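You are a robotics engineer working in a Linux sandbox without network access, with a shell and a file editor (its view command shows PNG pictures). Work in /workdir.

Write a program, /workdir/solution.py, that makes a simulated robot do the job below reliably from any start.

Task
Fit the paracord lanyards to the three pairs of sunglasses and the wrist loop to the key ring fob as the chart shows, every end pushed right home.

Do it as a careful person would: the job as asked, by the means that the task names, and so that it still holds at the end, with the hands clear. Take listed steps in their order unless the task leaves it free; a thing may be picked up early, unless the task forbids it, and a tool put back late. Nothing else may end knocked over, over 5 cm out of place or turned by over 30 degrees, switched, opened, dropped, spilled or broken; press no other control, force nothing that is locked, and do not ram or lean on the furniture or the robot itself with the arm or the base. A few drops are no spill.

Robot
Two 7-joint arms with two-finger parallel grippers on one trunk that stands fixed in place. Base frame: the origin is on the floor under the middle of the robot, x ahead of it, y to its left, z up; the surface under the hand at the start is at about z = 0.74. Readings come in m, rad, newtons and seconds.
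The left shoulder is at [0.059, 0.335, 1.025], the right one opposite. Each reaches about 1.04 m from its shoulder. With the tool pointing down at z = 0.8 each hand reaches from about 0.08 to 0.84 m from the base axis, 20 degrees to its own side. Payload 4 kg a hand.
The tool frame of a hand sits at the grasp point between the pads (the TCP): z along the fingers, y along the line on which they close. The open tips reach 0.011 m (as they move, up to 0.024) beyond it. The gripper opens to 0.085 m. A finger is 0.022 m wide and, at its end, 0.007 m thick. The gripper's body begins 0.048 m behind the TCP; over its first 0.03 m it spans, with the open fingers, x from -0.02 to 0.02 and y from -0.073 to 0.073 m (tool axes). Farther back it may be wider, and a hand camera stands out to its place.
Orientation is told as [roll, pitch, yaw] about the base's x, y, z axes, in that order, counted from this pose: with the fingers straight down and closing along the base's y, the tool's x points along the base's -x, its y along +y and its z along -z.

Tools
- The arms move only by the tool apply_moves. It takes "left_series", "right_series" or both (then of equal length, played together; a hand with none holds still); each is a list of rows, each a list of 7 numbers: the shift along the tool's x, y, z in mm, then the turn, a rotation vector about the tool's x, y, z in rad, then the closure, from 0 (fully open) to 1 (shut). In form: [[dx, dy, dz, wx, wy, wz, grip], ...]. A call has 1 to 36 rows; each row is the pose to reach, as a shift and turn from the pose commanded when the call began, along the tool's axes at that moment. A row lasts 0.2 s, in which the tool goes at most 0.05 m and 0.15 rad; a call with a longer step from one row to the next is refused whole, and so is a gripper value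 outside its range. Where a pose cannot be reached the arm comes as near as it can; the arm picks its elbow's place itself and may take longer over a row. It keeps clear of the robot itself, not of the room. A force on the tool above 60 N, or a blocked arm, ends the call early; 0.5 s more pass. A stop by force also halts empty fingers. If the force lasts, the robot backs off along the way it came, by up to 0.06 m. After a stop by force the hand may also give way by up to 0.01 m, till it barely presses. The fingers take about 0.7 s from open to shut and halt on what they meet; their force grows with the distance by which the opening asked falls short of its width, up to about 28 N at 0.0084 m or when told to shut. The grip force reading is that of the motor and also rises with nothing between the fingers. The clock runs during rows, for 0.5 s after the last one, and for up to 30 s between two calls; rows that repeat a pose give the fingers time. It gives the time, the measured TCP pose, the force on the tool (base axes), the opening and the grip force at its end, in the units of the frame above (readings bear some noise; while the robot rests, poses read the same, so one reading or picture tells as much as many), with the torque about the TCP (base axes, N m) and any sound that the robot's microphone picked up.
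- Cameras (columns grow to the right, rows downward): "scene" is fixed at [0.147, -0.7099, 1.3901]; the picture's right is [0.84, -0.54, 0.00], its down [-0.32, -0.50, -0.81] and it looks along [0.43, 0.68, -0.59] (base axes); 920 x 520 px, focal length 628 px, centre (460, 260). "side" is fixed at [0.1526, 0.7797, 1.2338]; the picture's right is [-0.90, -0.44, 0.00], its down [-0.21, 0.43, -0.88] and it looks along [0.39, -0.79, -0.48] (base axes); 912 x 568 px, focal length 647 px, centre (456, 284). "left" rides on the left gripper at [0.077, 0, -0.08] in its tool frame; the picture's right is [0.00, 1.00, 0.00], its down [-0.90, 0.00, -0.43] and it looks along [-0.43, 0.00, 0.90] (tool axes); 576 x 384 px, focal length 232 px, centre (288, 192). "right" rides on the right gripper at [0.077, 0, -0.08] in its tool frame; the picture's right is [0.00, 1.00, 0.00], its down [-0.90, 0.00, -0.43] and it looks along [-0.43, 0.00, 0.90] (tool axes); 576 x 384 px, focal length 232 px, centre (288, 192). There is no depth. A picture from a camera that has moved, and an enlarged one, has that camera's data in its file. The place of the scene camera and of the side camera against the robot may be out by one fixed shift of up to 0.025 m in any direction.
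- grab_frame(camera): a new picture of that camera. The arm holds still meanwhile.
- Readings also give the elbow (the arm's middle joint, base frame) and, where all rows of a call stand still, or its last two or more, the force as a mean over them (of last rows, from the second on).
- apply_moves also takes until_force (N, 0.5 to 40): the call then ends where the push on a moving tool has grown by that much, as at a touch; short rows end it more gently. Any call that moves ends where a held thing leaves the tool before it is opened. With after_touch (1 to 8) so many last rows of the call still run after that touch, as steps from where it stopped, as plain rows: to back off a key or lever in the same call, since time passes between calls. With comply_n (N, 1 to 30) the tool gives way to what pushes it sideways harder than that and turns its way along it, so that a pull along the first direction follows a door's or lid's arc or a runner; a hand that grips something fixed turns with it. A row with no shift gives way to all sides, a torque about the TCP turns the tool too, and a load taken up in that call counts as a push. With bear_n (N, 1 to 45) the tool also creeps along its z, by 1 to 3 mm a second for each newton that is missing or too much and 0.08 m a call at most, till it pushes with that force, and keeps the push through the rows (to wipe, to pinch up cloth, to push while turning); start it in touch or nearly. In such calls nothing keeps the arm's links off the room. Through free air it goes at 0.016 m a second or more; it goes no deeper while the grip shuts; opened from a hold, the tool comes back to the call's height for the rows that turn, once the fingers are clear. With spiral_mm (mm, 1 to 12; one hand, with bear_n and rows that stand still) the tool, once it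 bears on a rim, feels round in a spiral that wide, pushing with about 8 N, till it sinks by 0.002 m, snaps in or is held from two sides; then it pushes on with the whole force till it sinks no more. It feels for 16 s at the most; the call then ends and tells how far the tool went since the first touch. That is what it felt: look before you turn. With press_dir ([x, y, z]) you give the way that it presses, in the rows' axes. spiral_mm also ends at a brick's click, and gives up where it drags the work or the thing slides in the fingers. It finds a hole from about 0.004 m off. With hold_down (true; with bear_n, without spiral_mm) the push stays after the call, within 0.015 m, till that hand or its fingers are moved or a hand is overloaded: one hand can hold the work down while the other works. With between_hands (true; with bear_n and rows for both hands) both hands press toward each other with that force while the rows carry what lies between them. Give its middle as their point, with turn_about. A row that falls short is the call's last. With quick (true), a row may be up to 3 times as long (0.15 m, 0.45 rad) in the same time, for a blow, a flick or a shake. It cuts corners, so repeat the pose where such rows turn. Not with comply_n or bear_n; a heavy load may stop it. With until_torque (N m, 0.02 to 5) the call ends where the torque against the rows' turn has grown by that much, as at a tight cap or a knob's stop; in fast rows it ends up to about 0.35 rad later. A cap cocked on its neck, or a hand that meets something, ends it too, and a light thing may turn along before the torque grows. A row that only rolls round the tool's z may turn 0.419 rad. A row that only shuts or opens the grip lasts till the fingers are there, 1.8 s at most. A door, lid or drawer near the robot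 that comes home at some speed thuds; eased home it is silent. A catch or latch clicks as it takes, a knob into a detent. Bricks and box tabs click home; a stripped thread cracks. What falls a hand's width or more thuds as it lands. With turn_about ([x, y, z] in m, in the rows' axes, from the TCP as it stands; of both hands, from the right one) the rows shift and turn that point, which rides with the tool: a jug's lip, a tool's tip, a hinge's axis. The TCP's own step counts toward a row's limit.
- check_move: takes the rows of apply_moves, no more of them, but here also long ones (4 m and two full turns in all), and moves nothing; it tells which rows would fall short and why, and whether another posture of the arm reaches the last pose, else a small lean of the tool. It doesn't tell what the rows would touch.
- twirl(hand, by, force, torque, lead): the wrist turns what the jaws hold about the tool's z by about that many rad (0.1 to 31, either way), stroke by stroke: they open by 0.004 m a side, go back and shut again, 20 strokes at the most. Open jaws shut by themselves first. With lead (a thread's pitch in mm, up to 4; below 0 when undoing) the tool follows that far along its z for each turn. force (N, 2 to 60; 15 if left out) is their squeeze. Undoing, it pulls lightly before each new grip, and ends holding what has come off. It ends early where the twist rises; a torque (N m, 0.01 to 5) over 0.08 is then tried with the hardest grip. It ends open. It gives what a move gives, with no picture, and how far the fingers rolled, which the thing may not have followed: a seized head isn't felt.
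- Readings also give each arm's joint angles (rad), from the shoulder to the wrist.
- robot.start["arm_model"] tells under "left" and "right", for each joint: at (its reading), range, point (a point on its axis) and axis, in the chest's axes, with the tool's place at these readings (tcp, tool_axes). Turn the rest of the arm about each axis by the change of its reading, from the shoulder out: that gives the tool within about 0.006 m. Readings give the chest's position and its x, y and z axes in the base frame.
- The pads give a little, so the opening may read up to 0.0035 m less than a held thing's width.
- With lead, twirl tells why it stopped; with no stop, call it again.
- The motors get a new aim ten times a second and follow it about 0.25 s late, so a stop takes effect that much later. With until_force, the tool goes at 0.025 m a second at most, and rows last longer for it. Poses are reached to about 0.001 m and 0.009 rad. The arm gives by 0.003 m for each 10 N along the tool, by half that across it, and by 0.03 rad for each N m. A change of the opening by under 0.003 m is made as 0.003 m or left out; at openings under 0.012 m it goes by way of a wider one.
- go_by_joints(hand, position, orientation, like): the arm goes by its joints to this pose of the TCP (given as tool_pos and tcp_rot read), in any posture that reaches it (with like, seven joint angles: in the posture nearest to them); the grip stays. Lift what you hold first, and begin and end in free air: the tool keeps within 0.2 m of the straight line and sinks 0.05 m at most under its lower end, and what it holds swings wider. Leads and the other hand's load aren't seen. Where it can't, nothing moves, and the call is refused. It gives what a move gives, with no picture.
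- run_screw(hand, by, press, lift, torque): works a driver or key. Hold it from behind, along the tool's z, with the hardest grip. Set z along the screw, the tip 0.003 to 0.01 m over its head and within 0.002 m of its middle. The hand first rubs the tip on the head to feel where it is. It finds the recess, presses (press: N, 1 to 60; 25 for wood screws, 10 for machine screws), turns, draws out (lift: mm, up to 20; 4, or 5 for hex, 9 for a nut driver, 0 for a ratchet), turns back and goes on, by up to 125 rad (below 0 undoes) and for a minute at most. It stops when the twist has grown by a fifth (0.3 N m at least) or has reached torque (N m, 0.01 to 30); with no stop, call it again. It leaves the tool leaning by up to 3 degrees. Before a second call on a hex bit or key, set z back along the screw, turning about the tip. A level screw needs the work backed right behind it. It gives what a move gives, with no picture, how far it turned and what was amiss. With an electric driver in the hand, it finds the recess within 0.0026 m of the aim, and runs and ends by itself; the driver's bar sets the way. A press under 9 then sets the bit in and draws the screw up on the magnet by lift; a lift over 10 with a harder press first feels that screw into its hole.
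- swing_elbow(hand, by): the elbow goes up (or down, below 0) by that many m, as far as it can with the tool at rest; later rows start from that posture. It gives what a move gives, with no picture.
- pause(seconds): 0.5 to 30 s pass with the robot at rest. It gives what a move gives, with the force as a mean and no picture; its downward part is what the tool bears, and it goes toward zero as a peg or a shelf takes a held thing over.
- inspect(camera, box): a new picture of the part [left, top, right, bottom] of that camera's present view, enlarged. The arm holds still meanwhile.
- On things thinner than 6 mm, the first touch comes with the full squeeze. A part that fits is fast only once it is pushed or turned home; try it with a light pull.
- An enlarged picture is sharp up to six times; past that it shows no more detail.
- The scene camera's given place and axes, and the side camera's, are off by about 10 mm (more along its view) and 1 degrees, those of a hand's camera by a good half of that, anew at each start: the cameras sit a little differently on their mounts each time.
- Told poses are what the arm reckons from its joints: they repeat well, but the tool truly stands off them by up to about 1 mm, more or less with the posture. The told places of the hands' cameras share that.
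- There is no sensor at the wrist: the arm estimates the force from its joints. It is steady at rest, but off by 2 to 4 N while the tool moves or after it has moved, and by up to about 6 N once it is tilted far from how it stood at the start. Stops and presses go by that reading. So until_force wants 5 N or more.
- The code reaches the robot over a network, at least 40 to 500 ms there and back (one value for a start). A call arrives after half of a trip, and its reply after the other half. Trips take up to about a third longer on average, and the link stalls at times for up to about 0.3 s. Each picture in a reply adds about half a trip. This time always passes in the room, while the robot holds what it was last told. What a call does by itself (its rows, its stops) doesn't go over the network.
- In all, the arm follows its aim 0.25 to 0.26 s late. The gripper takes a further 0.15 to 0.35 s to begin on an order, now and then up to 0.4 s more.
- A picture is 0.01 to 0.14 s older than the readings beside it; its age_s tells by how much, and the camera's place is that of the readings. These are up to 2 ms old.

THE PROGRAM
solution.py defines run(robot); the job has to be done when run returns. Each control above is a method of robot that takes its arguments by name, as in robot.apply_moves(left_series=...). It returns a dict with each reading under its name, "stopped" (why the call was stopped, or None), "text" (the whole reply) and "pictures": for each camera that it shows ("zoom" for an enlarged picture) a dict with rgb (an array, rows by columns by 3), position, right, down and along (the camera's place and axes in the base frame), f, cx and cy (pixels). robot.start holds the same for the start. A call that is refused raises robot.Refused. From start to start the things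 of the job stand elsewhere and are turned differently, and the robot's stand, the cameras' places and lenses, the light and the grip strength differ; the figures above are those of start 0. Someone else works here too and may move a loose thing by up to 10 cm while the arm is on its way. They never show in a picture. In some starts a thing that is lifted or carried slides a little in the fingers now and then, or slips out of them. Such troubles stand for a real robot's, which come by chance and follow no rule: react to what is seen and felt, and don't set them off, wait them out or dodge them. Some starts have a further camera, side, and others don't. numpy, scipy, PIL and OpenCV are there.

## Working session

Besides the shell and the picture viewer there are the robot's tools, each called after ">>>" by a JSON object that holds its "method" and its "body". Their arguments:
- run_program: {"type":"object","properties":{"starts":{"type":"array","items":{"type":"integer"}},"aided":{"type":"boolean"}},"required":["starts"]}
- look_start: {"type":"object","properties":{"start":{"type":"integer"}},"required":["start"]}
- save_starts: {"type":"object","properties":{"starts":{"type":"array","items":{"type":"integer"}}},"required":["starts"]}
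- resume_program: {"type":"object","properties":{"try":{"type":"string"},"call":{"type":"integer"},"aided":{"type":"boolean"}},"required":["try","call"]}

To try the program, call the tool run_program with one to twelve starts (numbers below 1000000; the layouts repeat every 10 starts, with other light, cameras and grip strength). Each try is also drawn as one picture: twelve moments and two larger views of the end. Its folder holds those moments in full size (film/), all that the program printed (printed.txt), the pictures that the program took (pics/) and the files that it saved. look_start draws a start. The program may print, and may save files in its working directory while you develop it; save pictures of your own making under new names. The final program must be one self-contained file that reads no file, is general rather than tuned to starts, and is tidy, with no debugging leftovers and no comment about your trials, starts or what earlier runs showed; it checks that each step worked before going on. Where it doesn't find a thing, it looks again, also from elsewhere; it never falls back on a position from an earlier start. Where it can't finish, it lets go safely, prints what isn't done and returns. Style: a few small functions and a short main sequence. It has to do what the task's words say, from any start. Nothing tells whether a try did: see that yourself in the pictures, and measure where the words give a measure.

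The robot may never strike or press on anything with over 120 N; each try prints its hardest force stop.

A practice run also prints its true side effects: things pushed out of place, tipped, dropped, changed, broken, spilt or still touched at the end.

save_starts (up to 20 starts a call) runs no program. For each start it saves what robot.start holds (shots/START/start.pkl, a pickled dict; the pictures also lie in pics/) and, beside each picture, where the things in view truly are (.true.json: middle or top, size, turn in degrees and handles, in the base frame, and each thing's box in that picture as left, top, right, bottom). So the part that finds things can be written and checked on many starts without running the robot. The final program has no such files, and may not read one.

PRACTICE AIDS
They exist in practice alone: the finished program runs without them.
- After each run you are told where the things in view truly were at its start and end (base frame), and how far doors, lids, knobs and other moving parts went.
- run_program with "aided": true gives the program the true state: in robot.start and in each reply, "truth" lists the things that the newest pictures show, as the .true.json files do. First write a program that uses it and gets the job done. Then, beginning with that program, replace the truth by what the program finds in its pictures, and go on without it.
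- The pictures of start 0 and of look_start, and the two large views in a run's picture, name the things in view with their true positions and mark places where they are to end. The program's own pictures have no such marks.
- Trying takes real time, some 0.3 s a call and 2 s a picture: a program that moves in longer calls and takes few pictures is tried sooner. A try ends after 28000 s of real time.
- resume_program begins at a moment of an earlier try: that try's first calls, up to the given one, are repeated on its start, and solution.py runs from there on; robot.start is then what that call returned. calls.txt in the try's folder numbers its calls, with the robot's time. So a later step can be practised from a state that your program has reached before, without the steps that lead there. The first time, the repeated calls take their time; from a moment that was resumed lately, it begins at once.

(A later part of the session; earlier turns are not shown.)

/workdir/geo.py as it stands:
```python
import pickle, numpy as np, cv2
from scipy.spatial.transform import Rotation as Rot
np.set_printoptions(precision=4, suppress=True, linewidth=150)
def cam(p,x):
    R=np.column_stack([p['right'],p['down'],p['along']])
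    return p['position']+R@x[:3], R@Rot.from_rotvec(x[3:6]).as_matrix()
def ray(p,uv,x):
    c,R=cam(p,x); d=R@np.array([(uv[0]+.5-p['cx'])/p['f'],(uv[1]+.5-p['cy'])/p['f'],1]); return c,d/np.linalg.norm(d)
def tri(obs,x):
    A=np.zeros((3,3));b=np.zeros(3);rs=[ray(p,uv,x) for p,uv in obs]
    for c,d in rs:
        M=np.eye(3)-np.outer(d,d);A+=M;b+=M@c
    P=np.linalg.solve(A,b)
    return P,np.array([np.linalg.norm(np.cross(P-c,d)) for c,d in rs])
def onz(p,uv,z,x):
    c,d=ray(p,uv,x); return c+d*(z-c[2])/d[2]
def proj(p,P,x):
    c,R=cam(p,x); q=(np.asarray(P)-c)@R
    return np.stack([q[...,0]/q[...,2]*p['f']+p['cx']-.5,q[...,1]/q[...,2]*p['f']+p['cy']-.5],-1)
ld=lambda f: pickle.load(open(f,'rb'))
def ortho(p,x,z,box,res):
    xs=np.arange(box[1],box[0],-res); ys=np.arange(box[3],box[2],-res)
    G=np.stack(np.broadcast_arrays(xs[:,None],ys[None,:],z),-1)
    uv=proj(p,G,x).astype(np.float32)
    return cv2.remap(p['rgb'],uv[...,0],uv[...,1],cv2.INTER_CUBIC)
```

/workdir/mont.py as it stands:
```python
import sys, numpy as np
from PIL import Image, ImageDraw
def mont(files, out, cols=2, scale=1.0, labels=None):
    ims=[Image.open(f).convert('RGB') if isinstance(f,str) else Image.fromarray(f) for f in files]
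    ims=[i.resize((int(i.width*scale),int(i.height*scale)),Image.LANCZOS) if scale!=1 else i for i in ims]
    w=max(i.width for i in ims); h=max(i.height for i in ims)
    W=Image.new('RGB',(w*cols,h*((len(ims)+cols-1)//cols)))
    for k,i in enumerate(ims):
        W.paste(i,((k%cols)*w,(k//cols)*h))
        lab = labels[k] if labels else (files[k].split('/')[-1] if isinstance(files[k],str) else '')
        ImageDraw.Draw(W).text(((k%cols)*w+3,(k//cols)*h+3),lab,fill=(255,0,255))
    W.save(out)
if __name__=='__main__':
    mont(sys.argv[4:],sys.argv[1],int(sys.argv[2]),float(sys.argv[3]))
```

```bash
cd /workdir; mkdir -p src; cat > src/a_core.py <<'EOF'
"""Fit the lanyards to three pairs of sunglasses and the wrist loop to the key ring fob."""
from dataclasses import dataclass

import cv2
import numpy as np
from scipy.optimize import least_squares
from scipy.spatial.transform import Rotation

UP = np.array([0.0, 0.0, 1.0])
TABLE_Z = 0.74
# The rack's frame: origin on the table under the middle of the blue block's face,
# x the way the ends are pushed on, y to the left.
NEST_Y = {"orange": 0.148, "blue": 0.0, "green": -0.148, "yellow": -0.254}
BLOCK = (0.022, 0.042, 0.016)
BOARD_Z, HOLE_Z, TIP_Z = 0.012, 0.020, 0.040
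HOLE_Y, TIP_Y, TIP_X = 0.0125, 0.056, -0.009
HUES = {"orange": (12, 13), "yellow": (49, 11), "green": (112, 32), "blue": (224, 20)}


class Trouble(Exception):
    """A step did not work."""


def wrap(angle):
    return (angle + np.pi) % (2 * np.pi) - np.pi


def heading(yaw):
    return np.array([np.cos(yaw), np.sin(yaw), 0.0])


@dataclass
class Frame:
    """A level frame: a place, and a turn about the vertical."""
    origin: np.ndarray
    yaw: float

    def at(self, x, y=0.0, z=0.0):
        x, y, z = (np.asarray(v, float)[..., None] for v in (x, y, z))
        return self.origin + x * heading(self.yaw) + y * heading(self.yaw + np.pi / 2) + z * UP

    def local(self, points):
        return (points - self.origin) @ np.column_stack([heading(self.yaw), heading(self.yaw + np.pi / 2), UP])

    def shifted(self, x, y=0.0, z=0.0, turn=0.0):
        return Frame(self.at(x, y, z), self.yaw + turn)


# ---------------------------------------------------------------- pictures

class View:
    """A picture and its camera, corrected by the error of the camera's mount."""

    def __init__(self, picture, mount):
        told = np.column_stack([picture["right"], picture["down"], picture["along"]])
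        self.picture = picture
        self.rgb = picture["rgb"]
        self.position = picture["position"] + told @ mount[:3]
        self.axes = told @ Rotation.from_rotvec(mount[3:]).as_matrix()
        self.f = picture["f"]
        self.centre = np.array([picture["cx"], picture["cy"]]) - 0.5

    def project(self, points):
        seen = (points - self.position) @ self.axes
        return self.centre + self.f * seen[..., :2] / np.maximum(seen[..., 2:], 1e-6)

    def rays(self, pixels):
        slopes = (np.asarray(pixels, float) - self.centre) / self.f
        rays = np.concatenate([slopes, np.ones_like(slopes[..., :1])], -1) @ self.axes.T
        return rays / np.linalg.norm(rays, axis=-1, keepdims=True)

    def on_level(self, pixels, z):
        rays = self.rays(pixels)
        return self.position + rays * (z - self.position[2]) / rays[..., 2:]

    def sample(self, points):
        """The colours at a grid of points, and which of them the picture shows above the fingers."""
        pixels = self.project(points).astype(np.float32)
        height, width = self.rgb.shape[:2]
        lowest = min(height - 1, self.centre[1] + 0.13 * self.f)
        shown = ((pixels >= 0) & (pixels <= [width - 1, lowest])).all(-1)
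        colours = cv2.remap(self.rgb.astype(np.float32), pixels, None, cv2.INTER_LINEAR,
                            borderMode=cv2.BORDER_REPLICATE)
        return colours, shown


def grid(frame, x_span, y_span, pitch):
    """Points in the frame's plane; rows run along its x and columns along its y."""
    xs = np.arange(x_span[0], x_span[1] + pitch / 2, pitch)
    ys = np.arange(y_span[0], y_span[1] + pitch / 2, pitch)
    return frame.at(xs[:, None], ys[None, :])


def colour_cast(rgb):
    """The camera's colour for grey, taken from the pale mat that fills much of the picture."""
    pixels = rgb[:220:2, ::2].reshape(-1, 3).astype(np.float32) + 1
    pale = pixels[(pixels.min(1) > 0.62 * pixels.max(1)) & (pixels.min(1) > 70)]
    return np.median(pale / pale.mean(1, keepdims=True), 0) if len(pale) else np.ones(3, np.float32)


def ramp(values, low, high):
    return np.clip((values - low) / (high - low), 0, 1)


def tint(image, colour):
    """How much each pixel of a white-balanced image has this colour, from 0 to 1."""
    hue, saturation, value = cv2.split(cv2.cvtColor(image / np.float32(255), cv2.COLOR_RGB2HSV))
    middle, spread = HUES[colour]
    off = np.abs((hue - middle + 180) % 360 - 180)
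    return ramp(off, 1.2 * spread, 0.7 * spread) * ramp(saturation, 0.25, 0.45) * ramp(value, 0.06, 0.14)


def peak(scores):
    return np.unravel_index(np.argmax(scores), scores.shape)


def spot_rack(view, cast):
    """The rack's frame, from its row of coloured blocks, or None."""
    pitch, best, rack = 0.002, 0.45, None
    for yaw in np.radians(np.arange(-12, 12.1, 1.0)):
        points = grid(Frame(UP * (TABLE_Z + BOARD_Z + BLOCK[2]), yaw), (0.25, 0.85), (-0.45, 0.45), pitch)
        image = view.sample(points)[0] / cast
        blocks = []
        for colour in ("orange", "blue", "green"):
            shade = tint(image, colour)
            block = cv2.blur(shade, (21, 11)) - cv2.blur(shade, (41, 21))
            blocks.append(np.roll(block, -round(NEST_Y[colour] / pitch), 1) / 0.75)
        score = (np.mean(blocks, 0) + np.min(blocks, 0)) / 2
        if score.max() > best:
            best = score.max()
            rack = Frame(points[peak(score)], yaw).shifted(-BLOCK[0] / 2, 0, -BOARD_Z - BLOCK[2])
    return rack


# ---------------------------------------------------------------- the hands

def tool_axes(roll, pitch, yaw):
    return Rotation.from_euler("xyz", [roll, pitch, yaw]).as_matrix() @ np.diag([-1.0, 1.0, -1.0])


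class Hand:
    """One arm with its gripper and camera. A pose is x, y, z, roll, pitch and an unwrapped yaw."""

    def __init__(self, robot, side):
        self.robot, self.side = robot, side
        self.out = 1 if side == "left" else -1
        self.reply = robot.start
        self.aim = np.array([*self.read("tool_pos"), *self.read("tcp_rot")])
        self.opening = 0.085
        self.mount = np.zeros(6)
        self.cast = colour_cast(robot.start["pictures"][side]["rgb"])

    def read(self, name):
        return np.array(self.reply[f"{self.side}_{name}"])

    @property
    def place(self):
        return self.read("tool_pos")

    def move(self, place=None, yaw=None, roll=0.0, pitch=0.0, step=0.035, rest=0, **options):
        """Go in a straight line; tells whether the hand got there."""
        goal = np.array([*(self.aim[:3] if place is None else place), roll, pitch,
                         self.aim[5] if yaw is None else yaw])
        turn = np.linalg.norm(goal[3:] - self.aim[3:])
        count = int(max(1, np.ceil(np.linalg.norm(goal[:3] - self.aim[:3]) / step), np.ceil(turn / 0.13)))
        poses = [*np.linspace(self.aim, goal, count + 1)[1:], *[goal] * rest]
        batch = 20 if turn > 2.5 else 36
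        return all(self.play(poses[k:k + batch], **options) for k in range(0, len(poses), batch))

    def play(self, poses, **options):
        axes = tool_axes(*self.aim[3:])
        rows = [[*(1000 * axes.T @ (pose[:3] - self.aim[:3])),
                 *Rotation.from_matrix(axes.T @ tool_axes(*pose[3:])).as_rotvec(),
                 1 - self.opening / 0.085] for pose in poses]
        self.reply = self.robot.apply_moves(**{f"{self.side}_series": np.array(rows).tolist()}, **options)
        self.aim = poses[-1].copy()
        turn_left = wrap(self.aim[3:] - self.read("tcp_rot"))
        short = np.abs(turn_left).max() > 0.04 or "short" in self.reply["text"]
        if short:
            self.aim[3:] -= turn_left
        if short or self.reply["stopped"]:
            self.aim[:3] = self.place
        return not (short or self.reply["stopped"])

    def grip(self, opening):
        self.opening = opening
        self.play([self.aim])

    def look(self, box=None):
        if box is None:
            return View(self.robot.grab_frame(camera=self.side)["pictures"][self.side], self.mount)
        return View(self.robot.inspect(camera=self.side, box=box)["pictures"]["zoom"], self.mount)
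EOF
cat > t_rack.py <<'EOF'
import sys,pickle,time
exec(open('src/a_core.py').read())
np.set_printoptions(precision=4, suppress=True, linewidth=150)
for s in range(20):
    d=pickle.load(open(f'shots/{s}/start.pkl','rb'))
    o=[]
    for c in('left','right'):
        p=d['pictures'][c]; t=time.time()
        r=spot_rack(View(p,np.zeros(6)),colour_cast(p['rgb']))
        o.append(None if r is None else (r.origin[:2].round(3).tolist(),round(float(np.degrees(r.yaw)))))
    print(s,o,round(time.time()-t,2))
EOF
python3 t_rack.py; grep -v "^left\|^right\|^chest\|^t:" runs/003_start3/printed.txt | head; python3 -c "
from geo import *
log=ld('runs/003_start3/log.pkl')
for i in (4,13): print([l for l in log[i][0]['text'].split('\n') if not l.startswith(('left_','right_','chest'))], log[i][0].keys())"
```

```text
0 [([0.481, 0.02], 0), ([0.469, 0.014], 0)] 0.58
1 [([0.525, -0.084], 0), ([0.525, -0.094], 0)] 0.5
2 [([0.525, 0.01], 0), ([0.527, 0.01], 0)] 0.56
3 [([0.485, 0.058], 0), ([0.483, 0.058], 0)] 0.53
4 [([0.426, 0.071], 1), ([0.425, 0.062], 0)] 0.52
5 [([0.615, -0.024], 0), ([0.618, -0.033], 1)] 0.55
6 [([0.577, 0.062], 0), ([0.57, 0.064], -1)] 0.48
7 [([0.617, -0.024], 0), ([0.624, -0.035], 1)] 0.51
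8 [([0.627, 0.112], 0), ([0.617, 0.102], 0)] 0.49
9 [([0.528, -0.043], 1), ([0.529, -0.036], 0)] 0.52
10 [([0.479, 0.012], 1), None] 0.51
11 [([0.521, -0.094], 0), ([0.533, -0.078], 0)] 0.56
12 [([0.527, 0.001], 1), ([0.529, 0.012], 0)] 0.53
13 [([0.481, 0.058], 0), ([0.469, 0.064], 0)] 0.59
14 [([0.421, 0.07], 0), ([0.697, 0.09], 0)] 0.55
15 [([0.625, -0.028], 0), ([0.622, -0.039], -1)] 0.55
16 [None, ([0.573, 0.054], 0)] 0.52
17 [([0.621, -0.027], -1), ([0.619, -0.032], 0)] 0.59
18 [([0.623, 0.128], 0), ([0.625, 0.108], 0)] 0.54
19 [([0.524, -0.033], 1), ([0.523, -0.042], 0)] 0.61
['t: 11.6', 'right hand out of reach, approached as far as the arm can: row 5 (row 5: joint 7 at its end (1 is at the shoulder); short by 0.003 m and 0.122 rad)', "right joints allow a turn about the tool's z of: [6.283, 0.0]"] dict_keys(['stopped', 'text', 't', 'left_tool_pos', 'left_tcp_rot', 'left_force', 'left_ft_torque', 'left_width', 'left_grasp_force', 'left_joint angles', 'left_elbow', 'right_tool_pos', 'right_tcp_rot', 'right_force', 'right_ft_torque', 'right_width', 'right_grasp_force', 'right_joint angles', 'right_elbow', 'right hand out of reach, approached as far as the arm can', "right joints allow a turn about the tool's z of", 'chest position', 'chest axes'])
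['t: 43.1', 'right hand out of reach, approached as far as the arm can: row 1 (row 1: joint 7 at its end (1 is at the shoulder); short by 0.019 m and 0.105 rad)', "right joints allow a turn about the tool's z of: [6.109, 0.0]"] dict_keys(['stopped', 'text', 't', 'left_tool_pos', 'left_tcp_rot', 'left_force', 'left_ft_torque', 'left_width', 'left_grasp_force', 'left_joint angles', 'left_elbow', 'right_tool_pos', 'right_tcp_rot', 'right_force', 'right_ft_torque', 'right_width', 'right_grasp_force', 'right_joint angles', 'right_elbow', 'right hand out of reach, approached as far as the arm can', "right joints allow a turn about the tool's z of", 'chest position', 'chest axes'])
```

```bash
cd /workdir; python3 - <<'EOF'
s=open('src/a_core.py').read()
s=s.replace('''"short" in self.reply["text"]''','''"out of reach" in self.reply["text"]''')
s=s.replace('''        self.cast = colour_cast(robot.start["pictures"][side]["rgb"])
''','''        self.cast = colour_cast(robot.start["pictures"][side]["rgb"])
        self.first_picture, self.first_pose = robot.start["pictures"][side], self.aim.copy()
''')
a=s.index("    def look(self")
s=s[:a]+'''    def hover(self, frame, height, back=0.0, roll=0.0):
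        """Bring the camera this high over the frame's origin and this far behind it."""
        camera = frame.at(-back, -height * np.tan(roll), height)
        place = camera - tool_axes(roll, 0, frame.yaw) @ CAMERA
        return self.move(place, frame.yaw, roll, rest=1)

    def look(self, at=None, zoom=1.0):
        """A new picture, enlarged round a point if one is given."""
        if at is None:
            return View(self.robot.grab_frame(camera=self.side)["pictures"][self.side], self.mount)
        as_at_first = self.first_pose[:3] + tool_axes(*self.first_pose[3:]) @ tool_axes(*self.aim[3:]).T @ (at - self.place)
        whole = View(self.first_picture, self.mount)
        full = np.array(whole.rgb.shape[1::-1])
        size = (full / zoom).round()
        corner = np.clip(whole.project(as_at_first) - size / 2, 0, full - size).round()
        box = [int(v) for v in (*corner, *(corner + size))]
        return View(self.robot.inspect(camera=self.side, box=box)["pictures"]["zoom"], self.mount)
'''
s=s.replace('''HUES = ''','''CAMERA = np.array([0.077, 0.0, -0.08])
HUES = ''')
open('src/a_core.py','w').write(s)
EOF
cat src/a_core.py > solution.py; cat >> solution.py <<'EOF'
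import pickle
def run(robot):
    D = {}
    hands = [Hand(robot, 'left'), Hand(robot, 'right')]
    D['truth'] = robot.start.get('truth')
    for h in hands:
        h.move([0.45, 0.36 * h.out, 1.05], 0.0)
    for h in hands:
        d = D[h.side] = {'cast': h.cast, 'cal': [], 'survey': [], 'close': [], 'unit': []}
        o = h.out
        h.move([0.55, 0.12 * o, 1.05], 0.0)
        v = h.look(); d['top'] = v.picture
        rack = spot_rack(v, h.cast); d['rack'] = (rack.origin, rack.yaw)
        end = 0.22 if o > 0 else -0.286
        C = rack.shifted(0.04, end - 0.05 * o)
        for dx, dy, hh, turn, roll in [(0, 0, 0.24, 0, 0), (-0.06, -0.07, 0.21, 0, 0), (-0.02, 0.07, 0.27, 0, 0), (0, 0, 0.23, 0, -0.4), (0, 0, 0.23, 0, 0.4), (0, 0, 0.24, 1.57, 0), (0, 0, 0.24, 3.14, 0)]:
            ok = h.hover(C.shifted(dx, dy * o, 0, turn * o), hh, 0.05, roll * o)
            if not ok: print('short', h.side, dx, dy, turn, roll)
            d['cal'].append(h.look().picture)
        for x, y in [(0.10, end + 0.10 * o), (-0.08, end + 0.10 * o), (-0.08, end - 0.16 * o)]:
            F = rack.shifted(x, y)
            if not h.hover(F, 0.28, 0.05): print('short survey', h.side, x, y)
            d['survey'].append(h.look(F.origin, 2).picture)
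        ends = [t for t in D['truth']['things' if isinstance(D['truth'], dict) else slice(None)] if 'size' in t and t['centre'][1] * o > 0 and t['centre'][0] < 0.7]
        for t in ends[:3]:
            F = Frame(np.array(t['centre']), 0.0)
            h.hover(F, 0.17, 0.02)
            d['close'].append(h.look(F.origin, 3).picture)
        for c, y in ([('orange', 0.056), ('orange', -0.056), ('blue', 0.056), ('blue', 0)] if o > 0 else [('green', 0.056), ('green', 0), ('yellow', 0)]):
            F = rack.shifted(0.03 if c == 'yellow' else 0.0, NEST_Y[c] + y, 0.02)
            if not h.hover(F, 0.16, 0.03): print('short unit', c, y)
            d['unit'].append(h.look(F.origin, 2.5).picture)
        h.move([0.45, 0.36 * h.out, 1.05], 0.0)
    pickle.dump(D, open('data.pkl', 'wb'))
EOF
```

```text
(no output)
```

>>> {"method": "run_program", "body": {"starts": [0,1,2,4,5,6,7,8,9,13], "aided": true}}

```text
start 0: the program ran to its end; ended at 104 s after 74 calls; force stops 1, the hardest at 64 N; side effects: none; picture: runs/009_start0/film.png
truly, at the start (base frame, m): orange lanyard cord middle [0.497, 0.394, 0.743]; orange cord sleeve middle [0.648, 0.386, 0.746], turned -92.0 degrees; orange cord plug middle [0.348, 0.399, 0.746], turned -93.0 degrees; orange lanyard cord middle [0.618, 0.25, 0.744]; orange cord plug middle [0.478, 0.285, 0.746], turned -125.0 degrees; orange cord sleeve middle [0.763, 0.213, 0.746], turned -104.0 degrees; blue lanyard cord middle [0.449, 0.262, 0.747]; blue cord sleeve middle [0.554, 0.27, 0.746], turned -76.0 degrees; blue cord plug middle [0.43, 0.199, 0.746], turned 36.0 degrees; blue lanyard cord middle [0.521, 0.285, 0.743]; blue cord plug middle [0.424, 0.255, 0.746], turned -55.0 degrees; blue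 cord sleeve middle [0.625, 0.292, 0.746], turned -86.0 degrees; green lanyard cord middle [0.492, -0.301, 0.743]; green cord sleeve middle [0.642, -0.304, 0.746], turned -92.0 degrees; green cord plug middle [0.343, -0.296, 0.746], turned -92.0 degrees; green lanyard cord middle [0.594, -0.369, 0.743]
truly, at the end (base frame, m): orange lanyard cord middle [0.497, 0.394, 0.743]; orange cord sleeve middle [0.648, 0.386, 0.746], turned -92.0 degrees; orange cord plug middle [0.348, 0.399, 0.746], turned -93.0 degrees; orange lanyard cord middle [0.618, 0.25, 0.744]; orange cord plug middle [0.478, 0.285, 0.746], turned -125.0 degrees; orange cord sleeve middle [0.763, 0.213, 0.746], turned -104.0 degrees; blue lanyard cord middle [0.449, 0.262, 0.747]; blue cord sleeve middle [0.554, 0.27, 0.746], turned -76.0 degrees; blue cord plug middle [0.43, 0.199, 0.746], turned 36.0 degrees; blue lanyard cord middle [0.521, 0.285, 0.743]; blue cord plug middle [0.424, 0.255, 0.746], turned -55.0 degrees; blue cord sleeve middle [0.625, 0.292, 0.746], turned -86.0 degrees; green lanyard cord middle [0.492, -0.301, 0.743]; green cord sleeve middle [0.642, -0.304, 0.746], turned -92.0 degrees; green cord plug middle [0.343, -0.296, 0.746], turned -92.0 degrees; green lanyard cord middle [0.594, -0.37, 0.743]
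short right 0 0 0 0
short right -0.06 -0.07 0 0
short right -0.02 0.07 0 0
short right 0 0 0 -0.4
short right 0 0 0 0.4
short right 0 0 1.57 0
short survey right 0.1 -0.386
short unit green 0.056
short unit green 0
short unit yellow 0

start 1: the program ran to its end; ended at 97 s after 70 calls; force stops 0; side effects: none; picture: runs/009_start1/film.png
truly, at the start (base frame, m): orange lanyard cord middle [0.555, 0.288, 0.743]; orange cord sleeve middle [0.705, 0.282, 0.746], turned -91.0 degrees; orange cord plug middle [0.405, 0.29, 0.746], turned -91.0 degrees; orange lanyard cord middle [0.659, 0.164, 0.744]; orange cord plug middle [0.52, 0.182, 0.746], turned -103.0 degrees; orange cord sleeve middle [0.795, 0.132, 0.746], turned -96.0 degrees; blue lanyard cord middle [0.554, 0.239, 0.743]; blue cord sleeve middle [0.704, 0.25, 0.746], turned -86.0 degrees; blue cord plug middle [0.406, 0.231, 0.746], turned -86.0 degrees; blue lanyard cord middle [0.641, 0.154, 0.743]; blue cord plug middle [0.493, 0.147, 0.746], turned -88.0 degrees; blue cord sleeve middle [0.791, 0.16, 0.746], turned -87.0 degrees; green lanyard cord middle [0.701, -0.418, 0.746]; green cord sleeve middle [0.798, -0.379, 0.746], turned -91.0 degrees; green cord plug middle [0.707, -0.406, 0.747], turned 25.0 degrees; green lanyard cord middle [0.551, -0.407, 0.743]
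truly, at the end (base frame, m): orange lanyard cord middle [0.555, 0.288, 0.743]; orange cord sleeve middle [0.705, 0.282, 0.746], turned -91.0 degrees; orange cord plug middle [0.405, 0.29, 0.746], turned -91.0 degrees; orange lanyard cord middle [0.659, 0.164, 0.744]; orange cord plug middle [0.52, 0.182, 0.746], turned -103.0 degrees; orange cord sleeve middle [0.795, 0.132, 0.746], turned -96.0 degrees; blue lanyard cord middle [0.554, 0.239, 0.743]; blue cord sleeve middle [0.704, 0.25, 0.746], turned -86.0 degrees; blue cord plug middle [0.406, 0.231, 0.746], turned -86.0 degrees; blue lanyard cord middle [0.641, 0.154, 0.743]; blue cord plug middle [0.493, 0.147, 0.746], turned -88.0 degrees; blue cord sleeve middle [0.791, 0.16, 0.746], turned -87.0 degrees; green lanyard cord middle [0.701, -0.418, 0.746]; green cord sleeve middle [0.798, -0.379, 0.746], turned -91.0 degrees; green cord plug middle [0.707, -0.406, 0.747], turned 25.0 degrees; green lanyard cord middle [0.551, -0.407, 0.743]

start 2: the program ran to its end; ended at 112 s after 72 calls; force stops 0; side effects: none; picture: runs/009_start2/film.png
truly, at the start (base frame, m): orange lanyard cord middle [0.556, 0.392, 0.743]; orange cord sleeve middle [0.707, 0.383, 0.746], turned -92.0 degrees; orange cord plug middle [0.407, 0.395, 0.746], turned -92.0 degrees; orange lanyard cord middle [0.633, 0.244, 0.743]; orange cord plug middle [0.484, 0.246, 0.746], turned -91.0 degrees; orange cord sleeve middle [0.784, 0.241, 0.746], turned -91.0 degrees; blue lanyard cord middle [0.555, 0.335, 0.743]; blue cord sleeve middle [0.704, 0.313, 0.746], turned -99.0 degrees; blue cord plug middle [0.408, 0.359, 0.746], turned -99.0 degrees; blue lanyard cord middle [0.623, 0.275, 0.743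]; blue cord plug middle [0.474, 0.274, 0.746], turned -90.0 degrees; blue cord sleeve middle [0.773, 0.275, 0.746], turned -90.0 degrees; green lanyard cord middle [0.599, -0.287, 0.743]; green cord sleeve middle [0.75, -0.294, 0.746], turned -93.0 degrees; green cord plug middle [0.45, -0.279, 0.746], turned -93.0 degrees; green lanyard cord middle [0.541, -0.315, 0.743]
truly, at the end (base frame, m): orange lanyard cord middle [0.556, 0.392, 0.743]; orange cord sleeve middle [0.707, 0.383, 0.746], turned -92.0 degrees; orange cord plug middle [0.407, 0.395, 0.746], turned -92.0 degrees; orange lanyard cord middle [0.633, 0.244, 0.743]; orange cord plug middle [0.484, 0.246, 0.746], turned -91.0 degrees; orange cord sleeve middle [0.784, 0.241, 0.746], turned -91.0 degrees; blue lanyard cord middle [0.555, 0.335, 0.743]; blue cord sleeve middle [0.704, 0.313, 0.746], turned -99.0 degrees; blue cord plug middle [0.408, 0.359, 0.746], turned -99.0 degrees; blue lanyard cord middle [0.623, 0.275, 0.743]; blue cord plug middle [0.474, 0.274, 0.746], turned -90.0 degrees; blue cord sleeve middle [0.773, 0.275, 0.746], turned -90.0 degrees; green lanyard cord middle [0.599, -0.287, 0.743]; green cord sleeve middle [0.75, -0.294, 0.746], turned -93.0 degrees; green cord plug middle [0.45, -0.279, 0.746], turned -93.0 degrees; green lanyard cord middle [0.541, -0.315, 0.743]

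start 4: the program ran to its end; ended at 89 s after 72 calls; force stops 1, the hardest at 62 N; side effects: none; picture: runs/009_start4/film.png
truly, at the start (base frame, m): orange lanyard cord middle [0.493, 0.44, 0.744]; orange cord sleeve middle [0.606, 0.458, 0.746], turned 156.0 degrees; orange cord plug middle [0.403, 0.444, 0.746], turned 163.0 degrees; orange lanyard cord middle [0.439, 0.433, 0.744]; orange cord plug middle [0.393, 0.414, 0.746], turned 3.0 degrees; orange cord sleeve middle [0.454, 0.326, 0.746], turned -145.0 degrees; blue lanyard cord middle [0.593, 0.395, 0.743]; blue cord sleeve middle [0.722, 0.448, 0.746], turned -74.0 degrees; blue cord plug middle [0.458, 0.352, 0.746], turned -65.0 degrees; blue lanyard cord middle [0.527, 0.294, 0.743]; blue cord plug middle [0.378, 0.292, 0.746], turned -90.0 degrees; blue cord sleeve middle [0.678, 0.293, 0.746], turned -90.0 degrees; green lanyard cord middle [0.45, -0.228, 0.743]; green cord sleeve middle [0.598, -0.257, 0.746], turned -101.0 degrees; green cord plug middle [0.304, -0.199, 0.746], turned -101.0 degrees; green lanyard cord middle [0.523, -0.299, 0.743]
truly, at the end (base frame, m): orange lanyard cord middle [0.493, 0.44, 0.744]; orange cord sleeve middle [0.606, 0.458, 0.746], turned 156.0 degrees; orange cord plug middle [0.403, 0.444, 0.746], turned 163.0 degrees; orange lanyard cord middle [0.439, 0.433, 0.744]; orange cord plug middle [0.393, 0.414, 0.746], turned 3.0 degrees; orange cord sleeve middle [0.454, 0.326, 0.746], turned -145.0 degrees; blue lanyard cord middle [0.593, 0.395, 0.743]; blue cord sleeve middle [0.722, 0.448, 0.746], turned -74.0 degrees; blue cord plug middle [0.458, 0.352, 0.746], turned -65.0 degrees; blue lanyard cord middle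 [0.527, 0.294, 0.743]; blue cord plug middle [0.378, 0.292, 0.746], turned -90.0 degrees; blue cord sleeve middle [0.678, 0.293, 0.746], turned -90.0 degrees; green lanyard cord middle [0.45, -0.228, 0.743]; green cord sleeve middle [0.598, -0.257, 0.746], turned -101.0 degrees; green cord plug middle [0.304, -0.199, 0.746], turned -101.0 degrees; green lanyard cord middle [0.523, -0.299, 0.743]
short left 0 0 1.57 0
short left 0 0 3.14 0
short right -0.06 -0.07 0 0
short right 0 0 0 -0.4
short right 0 0 0 0.4
short right 0 0 1.57 0
short survey right 0.1 -0.386
short unit green 0.056
short unit green 0
short unit yellow 0

start 5: the program ran to its end; ended at 90 s after 70 calls; force stops 0; side effects: none; picture: runs/009_start5/film.png
truly, at the start (base frame, m): orange lanyard cord middle [0.686, 0.344, 0.743]; orange cord sleeve middle [0.836, 0.349, 0.746], turned -87.0 degrees; orange cord plug middle [0.537, 0.335, 0.746], turned -87.0 degrees; orange lanyard cord middle [0.768, 0.277, 0.743]; orange cord plug middle [0.621, 0.303, 0.746], turned -100.0 degrees; orange cord sleeve middle [0.916, 0.25, 0.746], turned -100.0 degrees; blue lanyard cord middle [0.7, 0.242, 0.743]; blue cord sleeve middle [0.85, 0.243, 0.746], turned -90.0 degrees; blue cord plug middle [0.55, 0.243, 0.746], turned -90.0 degrees; blue lanyard cord middle [0.672, 0.202, 0.743]; blue cord plug middle [0.524, 0.212, 0.746], turned -94.0 degrees; blue cord sleeve middle [0.822, 0.19, 0.746], turned -94.0 degrees; green lanyard cord middle [0.839, -0.351, 0.744]; green cord sleeve middle [0.883, -0.44, 0.746], turned -107.0 degrees; green cord plug middle [0.932, -0.297, 0.746], turned 84.0 degrees; green lanyard cord middle [0.691, -0.367, 0.743]
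truly, at the end (base frame, m): orange lanyard cord middle [0.686, 0.344, 0.743]; orange cord sleeve middle [0.836, 0.349, 0.746], turned -87.0 degrees; orange cord plug middle [0.537, 0.335, 0.746], turned -87.0 degrees; orange lanyard cord middle [0.768, 0.277, 0.743]; orange cord plug middle [0.621, 0.303, 0.746], turned -100.0 degrees; orange cord sleeve middle [0.916, 0.25, 0.746], turned -100.0 degrees; blue lanyard cord middle [0.7, 0.242, 0.743]; blue cord sleeve middle [0.85, 0.243, 0.746], turned -90.0 degrees; blue cord plug middle [0.55, 0.243, 0.746], turned -90.0 degrees; blue lanyard cord middle [0.672, 0.202, 0.743]; blue cord plug middle [0.524, 0.212, 0.746], turned -94.0 degrees; blue cord sleeve middle [0.822, 0.19, 0.746], turned -94.0 degrees; green lanyard cord middle [0.839, -0.351, 0.744]; green cord sleeve middle [0.883, -0.44, 0.746], turned -107.0 degrees; green cord plug middle [0.932, -0.297, 0.746], turned 84.0 degrees; green lanyard cord middle [0.691, -0.367, 0.743]
short left 0 0 0 0.4
short survey right 0.1 -0.386

start 6: the program ran to its end; ended at 92 s after 72 calls; force stops 0; side effects: none; picture: runs/009_start6/film.png
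truly, at the start (base frame, m): orange lanyard cord middle [0.736, 0.337, 0.743]; orange cord sleeve middle [0.887, 0.332, 0.746], turned -91.0 degrees; orange cord plug middle [0.587, 0.337, 0.746], turned -91.0 degrees; orange lanyard cord middle [0.665, 0.403, 0.743]; orange cord plug middle [0.516, 0.402, 0.746], turned -90.0 degrees; orange cord sleeve middle [0.816, 0.403, 0.746], turned -90.0 degrees; blue lanyard cord middle [0.612, 0.378, 0.743]; blue cord sleeve middle [0.762, 0.365, 0.746], turned -96.0 degrees; blue cord plug middle [0.464, 0.395, 0.746], turned -96.0 degrees; blue lanyard cord middle [0.67, 0.311, 0.743]; blue cord plug middle [0.521, 0.315, 0.746], turned -92.0 degrees; blue cord sleeve middle [0.82, 0.304, 0.746], turned -92.0 degrees; green lanyard cord middle [0.657, -0.299, 0.743]; green cord sleeve middle [0.797, -0.352, 0.746], turned -111.0 degrees; green cord plug middle [0.518, -0.245, 0.746], turned -111.0 degrees; green lanyard cord middle [0.676, -0.301, 0.743]
truly, at the end (base frame, m): orange lanyard cord middle [0.736, 0.337, 0.743]; orange cord sleeve middle [0.887, 0.332, 0.746], turned -91.0 degrees; orange cord plug middle [0.587, 0.337, 0.746], turned -91.0 degrees; orange lanyard cord middle [0.665, 0.403, 0.743]; orange cord plug middle [0.516, 0.402, 0.746], turned -90.0 degrees; orange cord sleeve middle [0.816, 0.403, 0.746], turned -90.0 degrees; blue lanyard cord middle [0.612, 0.378, 0.743]; blue cord sleeve middle [0.762, 0.365, 0.746], turned -96.0 degrees; blue cord plug middle [0.464, 0.395, 0.746], turned -96.0 degrees; blue lanyard cord middle [0.67, 0.311, 0.743]; blue cord plug middle [0.521, 0.315, 0.746], turned -92.0 degrees; blue cord sleeve middle [0.82, 0.304, 0.746], turned -92.0 degrees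; green lanyard cord middle [0.657, -0.299, 0.743]; green cord sleeve middle [0.797, -0.352, 0.746], turned -111.0 degrees; green cord plug middle [0.518, -0.245, 0.746], turned -111.0 degrees; green lanyard cord middle [0.676, -0.301, 0.743]

start 7: the program ran to its end; ended at 91 s after 72 calls; force stops 0; side effects: none; picture: runs/009_start7/film.png
truly, at the start (base frame, m): orange lanyard cord middle [0.682, 0.333, 0.743]; orange cord sleeve middle [0.833, 0.334, 0.746], turned -89.0 degrees; orange cord plug middle [0.533, 0.328, 0.746], turned -89.0 degrees; orange lanyard cord middle [0.717, 0.269, 0.743]; orange cord plug middle [0.568, 0.269, 0.746], turned -91.0 degrees; orange cord sleeve middle [0.867, 0.266, 0.746], turned -91.0 degrees; blue lanyard cord middle [0.668, 0.249, 0.743]; blue cord sleeve middle [0.818, 0.25, 0.746], turned -90.0 degrees; blue cord plug middle [0.519, 0.25, 0.746], turned -90.0 degrees; blue lanyard cord middle [0.682, 0.203, 0.743]; blue cord plug middle [0.533, 0.207, 0.746], turned -92.0 degrees; blue cord sleeve middle [0.833, 0.197, 0.746], turned -92.0 degrees; green lanyard cord middle [0.707, -0.33, 0.743]; green cord sleeve middle [0.858, -0.332, 0.746], turned -91.0 degrees; green cord plug middle [0.558, -0.327, 0.746], turned -91.0 degrees; green lanyard cord middle [0.641, -0.429, 0.743]
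truly, at the end (base frame, m): orange lanyard cord middle [0.682, 0.333, 0.743]; orange cord sleeve middle [0.833, 0.334, 0.746], turned -89.0 degrees; orange cord plug middle [0.533, 0.328, 0.746], turned -89.0 degrees; orange lanyard cord middle [0.717, 0.269, 0.743]; orange cord plug middle [0.568, 0.269, 0.746], turned -91.0 degrees; orange cord sleeve middle [0.867, 0.266, 0.746], turned -91.0 degrees; blue lanyard cord middle [0.668, 0.249, 0.743]; blue cord sleeve middle [0.818, 0.25, 0.746], turned -90.0 degrees; blue cord plug middle [0.519, 0.25, 0.746], turned -90.0 degrees; blue lanyard cord middle [0.682, 0.203, 0.743]; blue cord plug middle [0.533, 0.207, 0.746], turned -92.0 degrees; blue cord sleeve middle [0.833, 0.197, 0.746], turned -92.0 degrees; green lanyard cord middle [0.707, -0.33, 0.743]; green cord sleeve middle [0.858, -0.332, 0.746], turned -91.0 degrees; green cord plug middle [0.558, -0.327, 0.746], turned -91.0 degrees; green lanyard cord middle [0.641, -0.429, 0.743]
short left 0 0 0 0.4
short right 0 0 0 0.4
short survey right 0.1 -0.386

start 8: the program ran to its end; ended at 125 s after 72 calls; force stops 0; side effects: none; picture: runs/009_start8/film.png
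truly, at the start (base frame, m): orange lanyard cord middle [0.692, 0.412, 0.748]; orange cord sleeve middle [0.794, 0.306, 0.749], turned 22.0 degrees; orange cord plug middle [0.566, 0.485, 0.746], turned -100.0 degrees; orange lanyard cord middle [0.773, 0.461, 0.743]; orange cord plug middle [0.627, 0.449, 0.746], turned -85.0 degrees; orange cord sleeve middle [0.918, 0.482, 0.746], turned -84.0 degrees; blue lanyard cord middle [0.645, 0.422, 0.743]; blue cord sleeve middle [0.795, 0.412, 0.746], turned -94.0 degrees; blue cord plug middle [0.497, 0.434, 0.746], turned -94.0 degrees; blue lanyard cord middle [0.73, 0.376, 0.743]; blue cord plug middle [0.581, 0.377, 0.746], turned -91.0 degrees; blue cord sleeve middle [0.881, 0.374, 0.746], turned -91.0 degrees; green lanyard cord middle [0.678, -0.19, 0.743]; green cord sleeve middle [0.829, -0.196, 0.746], turned -92.0 degrees; green cord plug middle [0.53, -0.183, 0.746], turned -92.0 degrees; green lanyard cord middle [0.708, -0.266, 0.744]
truly, at the end (base frame, m): orange lanyard cord middle [0.692, 0.412, 0.748]; orange cord sleeve middle [0.794, 0.306, 0.749], turned 22.0 degrees; orange cord plug middle [0.566, 0.485, 0.746], turned -100.0 degrees; orange lanyard cord middle [0.773, 0.461, 0.743]; orange cord plug middle [0.627, 0.449, 0.746], turned -85.0 degrees; orange cord sleeve middle [0.918, 0.482, 0.746], turned -84.0 degrees; blue lanyard cord middle [0.645, 0.422, 0.743]; blue cord sleeve middle [0.795, 0.412, 0.746], turned -94.0 degrees; blue cord plug middle [0.497, 0.434, 0.746], turned -94.0 degrees; blue lanyard cord middle [0.73, 0.376, 0.743]; blue cord plug middle [0.581, 0.377, 0.746], turned -91.0 degrees; blue cord sleeve middle [0.881, 0.374, 0.746], turned -91.0 degrees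; green lanyard cord middle [0.678, -0.19, 0.743]; green cord sleeve middle [0.829, -0.196, 0.746], turned -92.0 degrees; green cord plug middle [0.53, -0.183, 0.746], turned -92.0 degrees; green lanyard cord middle [0.708, -0.266, 0.744]
short left 0 0 0 0.4
short survey left 0.1 0.32
short unit blue 0
short right 0 0 0 0.4

start 9: the program ran to its end; ended at 131 s after 74 calls; force stops 0; side effects: none; picture: runs/009_start9/film.png
truly, at the start (base frame, m): orange lanyard cord middle [0.603, 0.33, 0.743]; orange cord sleeve middle [0.753, 0.319, 0.746], turned -93.0 degrees; orange cord plug middle [0.454, 0.336, 0.746], turned -93.0 degrees; orange lanyard cord middle [0.624, 0.29, 0.743]; orange cord plug middle [0.475, 0.305, 0.746], turned -96.0 degrees; orange cord sleeve middle [0.773, 0.274, 0.746], turned -96.0 degrees; blue lanyard cord middle [0.668, 0.238, 0.744]; blue cord sleeve middle [0.807, 0.213, 0.746], turned -95.0 degrees; blue cord plug middle [0.531, 0.246, 0.746], turned -89.0 degrees; blue lanyard cord middle [0.61, 0.224, 0.743]; blue cord plug middle [0.462, 0.214, 0.746], turned -87.0 degrees; blue cord sleeve middle [0.759, 0.231, 0.746], turned -85.0 degrees; green lanyard cord middle [0.61, -0.382, 0.747]; green cord sleeve middle [0.697, -0.375, 0.746], turned -82.0 degrees; green cord plug middle [0.505, -0.363, 0.746], turned -94.0 degrees; green lanyard cord middle [0.543, -0.359, 0.743]
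truly, at the end (base frame, m): orange lanyard cord middle [0.603, 0.33, 0.743]; orange cord sleeve middle [0.753, 0.319, 0.746], turned -93.0 degrees; orange cord plug middle [0.454, 0.336, 0.746], turned -93.0 degrees; orange lanyard cord middle [0.624, 0.29, 0.743]; orange cord plug middle [0.475, 0.305, 0.746], turned -96.0 degrees; orange cord sleeve middle [0.773, 0.274, 0.746], turned -96.0 degrees; blue lanyard cord middle [0.668, 0.238, 0.744]; blue cord sleeve middle [0.807, 0.213, 0.746], turned -95.0 degrees; blue cord plug middle [0.531, 0.246, 0.746], turned -89.0 degrees; blue lanyard cord middle [0.61, 0.224, 0.743]; blue cord plug middle [0.462, 0.214, 0.746], turned -87.0 degrees; blue cord sleeve middle [0.759, 0.231, 0.746], turned -85.0 degrees; green lanyard cord middle [0.61, -0.382, 0.747]; green cord sleeve middle [0.697, -0.375, 0.746], turned -82.0 degrees; green cord plug middle [0.505, -0.363, 0.746], turned -94.0 degrees; green lanyard cord middle [0.543, -0.359, 0.743]

start 13: the program ran to its end; ended at 102 s after 74 calls; force stops 1, the hardest at 65 N; side effects: none; picture: runs/009_start13/film.png
truly, at the start (base frame, m): orange lanyard cord middle [0.601, 0.336, 0.743]; orange cord sleeve middle [0.749, 0.344, 0.746], turned -95.0 degrees; orange cord plug middle [0.452, 0.329, 0.746], turned -86.0 degrees; orange lanyard cord middle [0.502, 0.382, 0.743]; orange cord plug middle [0.353, 0.385, 0.746], turned -91.0 degrees; orange cord sleeve middle [0.652, 0.379, 0.746], turned -90.0 degrees; blue lanyard cord middle [0.536, 0.358, 0.744]; blue cord sleeve middle [0.658, 0.403, 0.749], turned 4.0 degrees; blue cord plug middle [0.389, 0.349, 0.746], turned -78.0 degrees; blue lanyard cord middle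 [0.538, 0.292, 0.743]; blue cord plug middle [0.389, 0.292, 0.746], turned -90.0 degrees; blue cord sleeve middle [0.688, 0.29, 0.746], turned -90.0 degrees; green lanyard cord middle [0.515, -0.248, 0.743]; green cord sleeve middle [0.665, -0.257, 0.746], turned -94.0 degrees; green cord plug middle [0.366, -0.237, 0.746], turned -94.0 degrees; green lanyard cord middle [0.641, -0.291, 0.743]
truly, at the end (base frame, m): orange lanyard cord middle [0.601, 0.336, 0.743]; orange cord sleeve middle [0.749, 0.344, 0.746], turned -95.0 degrees; orange cord plug middle [0.452, 0.329, 0.746], turned -86.0 degrees; orange lanyard cord middle [0.502, 0.382, 0.743]; orange cord plug middle [0.353, 0.385, 0.746], turned -91.0 degrees; orange cord sleeve middle [0.652, 0.379, 0.746], turned -90.0 degrees; blue lanyard cord middle [0.536, 0.358, 0.744]; blue cord sleeve middle [0.658, 0.403, 0.749], turned 4.0 degrees; blue cord plug middle [0.389, 0.349, 0.746], turned -78.0 degrees; blue lanyard cord middle [0.538, 0.292, 0.743]; blue cord plug middle [0.389, 0.292, 0.746], turned -90.0 degrees; blue cord sleeve middle [0.688, 0.29, 0.746], turned -90.0 degrees; green lanyard cord middle [0.514, -0.249, 0.743]; green cord sleeve middle [0.663, -0.267, 0.746], turned 170.0 degrees; green cord plug middle [0.366, -0.237, 0.746], turned -94.0 degrees; green lanyard cord middle [0.641, -0.298, 0.743]
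short right 0 0 0 0
short right -0.06 -0.07 0 0
short right -0.02 0.07 0 0
short right 0 0 0 -0.4
short right 0 0 0 0.4
short right 0 0 1.57 0
short right 0 0 3.14 0
short survey right 0.1 -0.386
short unit green 0.056
short unit green 0
short unit yellow 0
```

```bash
ls /workdir/runs
```

```text
002_start3
003_start3
004_start3
005_start3
006_start3
007_start3
008_start3
009_start0
009_start1
009_start13
009_start2
009_start4
009_start5
009_start6
009_start7
009_start8
009_start9
```

```bash
cd /workdir; python3 -c "
from geo import *
for s in [0,1,2,4,5,6,7,8,9,13]:
    D=ld(f'runs/009_start{s}/data.pkl')
    print(s,D['left']['rack'],D['right']['rack'])
from mont import mont
mont([ld(f'runs/009_start{s}/data.pkl')['right']['top']['rgb'] for s in (0,4,13)],'v/a.png',3,0.8)
"; cat runs/009_start9/calls.txt | awk '{if ($2-p>4) print $0, $2-p; p=$2}'
```

```text
0 (array([0.483, 0.018, 0.74 ]), np.float64(0.0)) (array([ 0.7449, -0.013 ,  0.74  ]), np.float64(-0.017453292519943295))
1 (array([ 0.527, -0.084,  0.74 ]), np.float64(0.0)) (array([ 0.525, -0.094,  0.74 ]), np.float64(0.0))
2 (array([0.525, 0.01 , 0.74 ]), np.float64(0.0)) (array([0.527, 0.01 , 0.74 ]), np.float64(0.0))
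4 (array([0.4239, 0.0694, 0.74  ]), np.float64(0.017453292519943295)) (array([0.679, 0.092, 0.74 ]), np.float64(0.0))
5 (array([ 0.621, -0.028,  0.74 ]), np.float64(0.0)) (array([ 0.6177, -0.0352,  0.74  ]), np.float64(0.017453292519943295))
6 (array([0.579, 0.062, 0.74 ]), np.float64(0.0)) (array([0.5702, 0.0641, 0.74  ]), np.float64(-0.017453292519943295))
7 (array([ 0.619, -0.026,  0.74 ]), np.float64(0.0)) (array([ 0.6257, -0.0351,  0.74  ]), np.float64(0.017453292519943295))
8 (array([0.631, 0.108, 0.74 ]), np.float64(0.0)) (array([0.621, 0.102, 0.74 ]), np.float64(0.0))
9 (array([ 0.529, -0.044,  0.74 ]), np.float64(0.0)) (array([ 0.531, -0.034,  0.74 ]), np.float64(0.0))
13 (array([0.479, 0.058, 0.74 ]), np.float64(0.0)) (array([0.754 , 0.0488, 0.74  ]), np.float64(-0.017453292519943295))
19 36.7 s apply_moves 5.2
40 68.7 s apply_moves 4.1
57 102.6 s apply_moves 5.2
```

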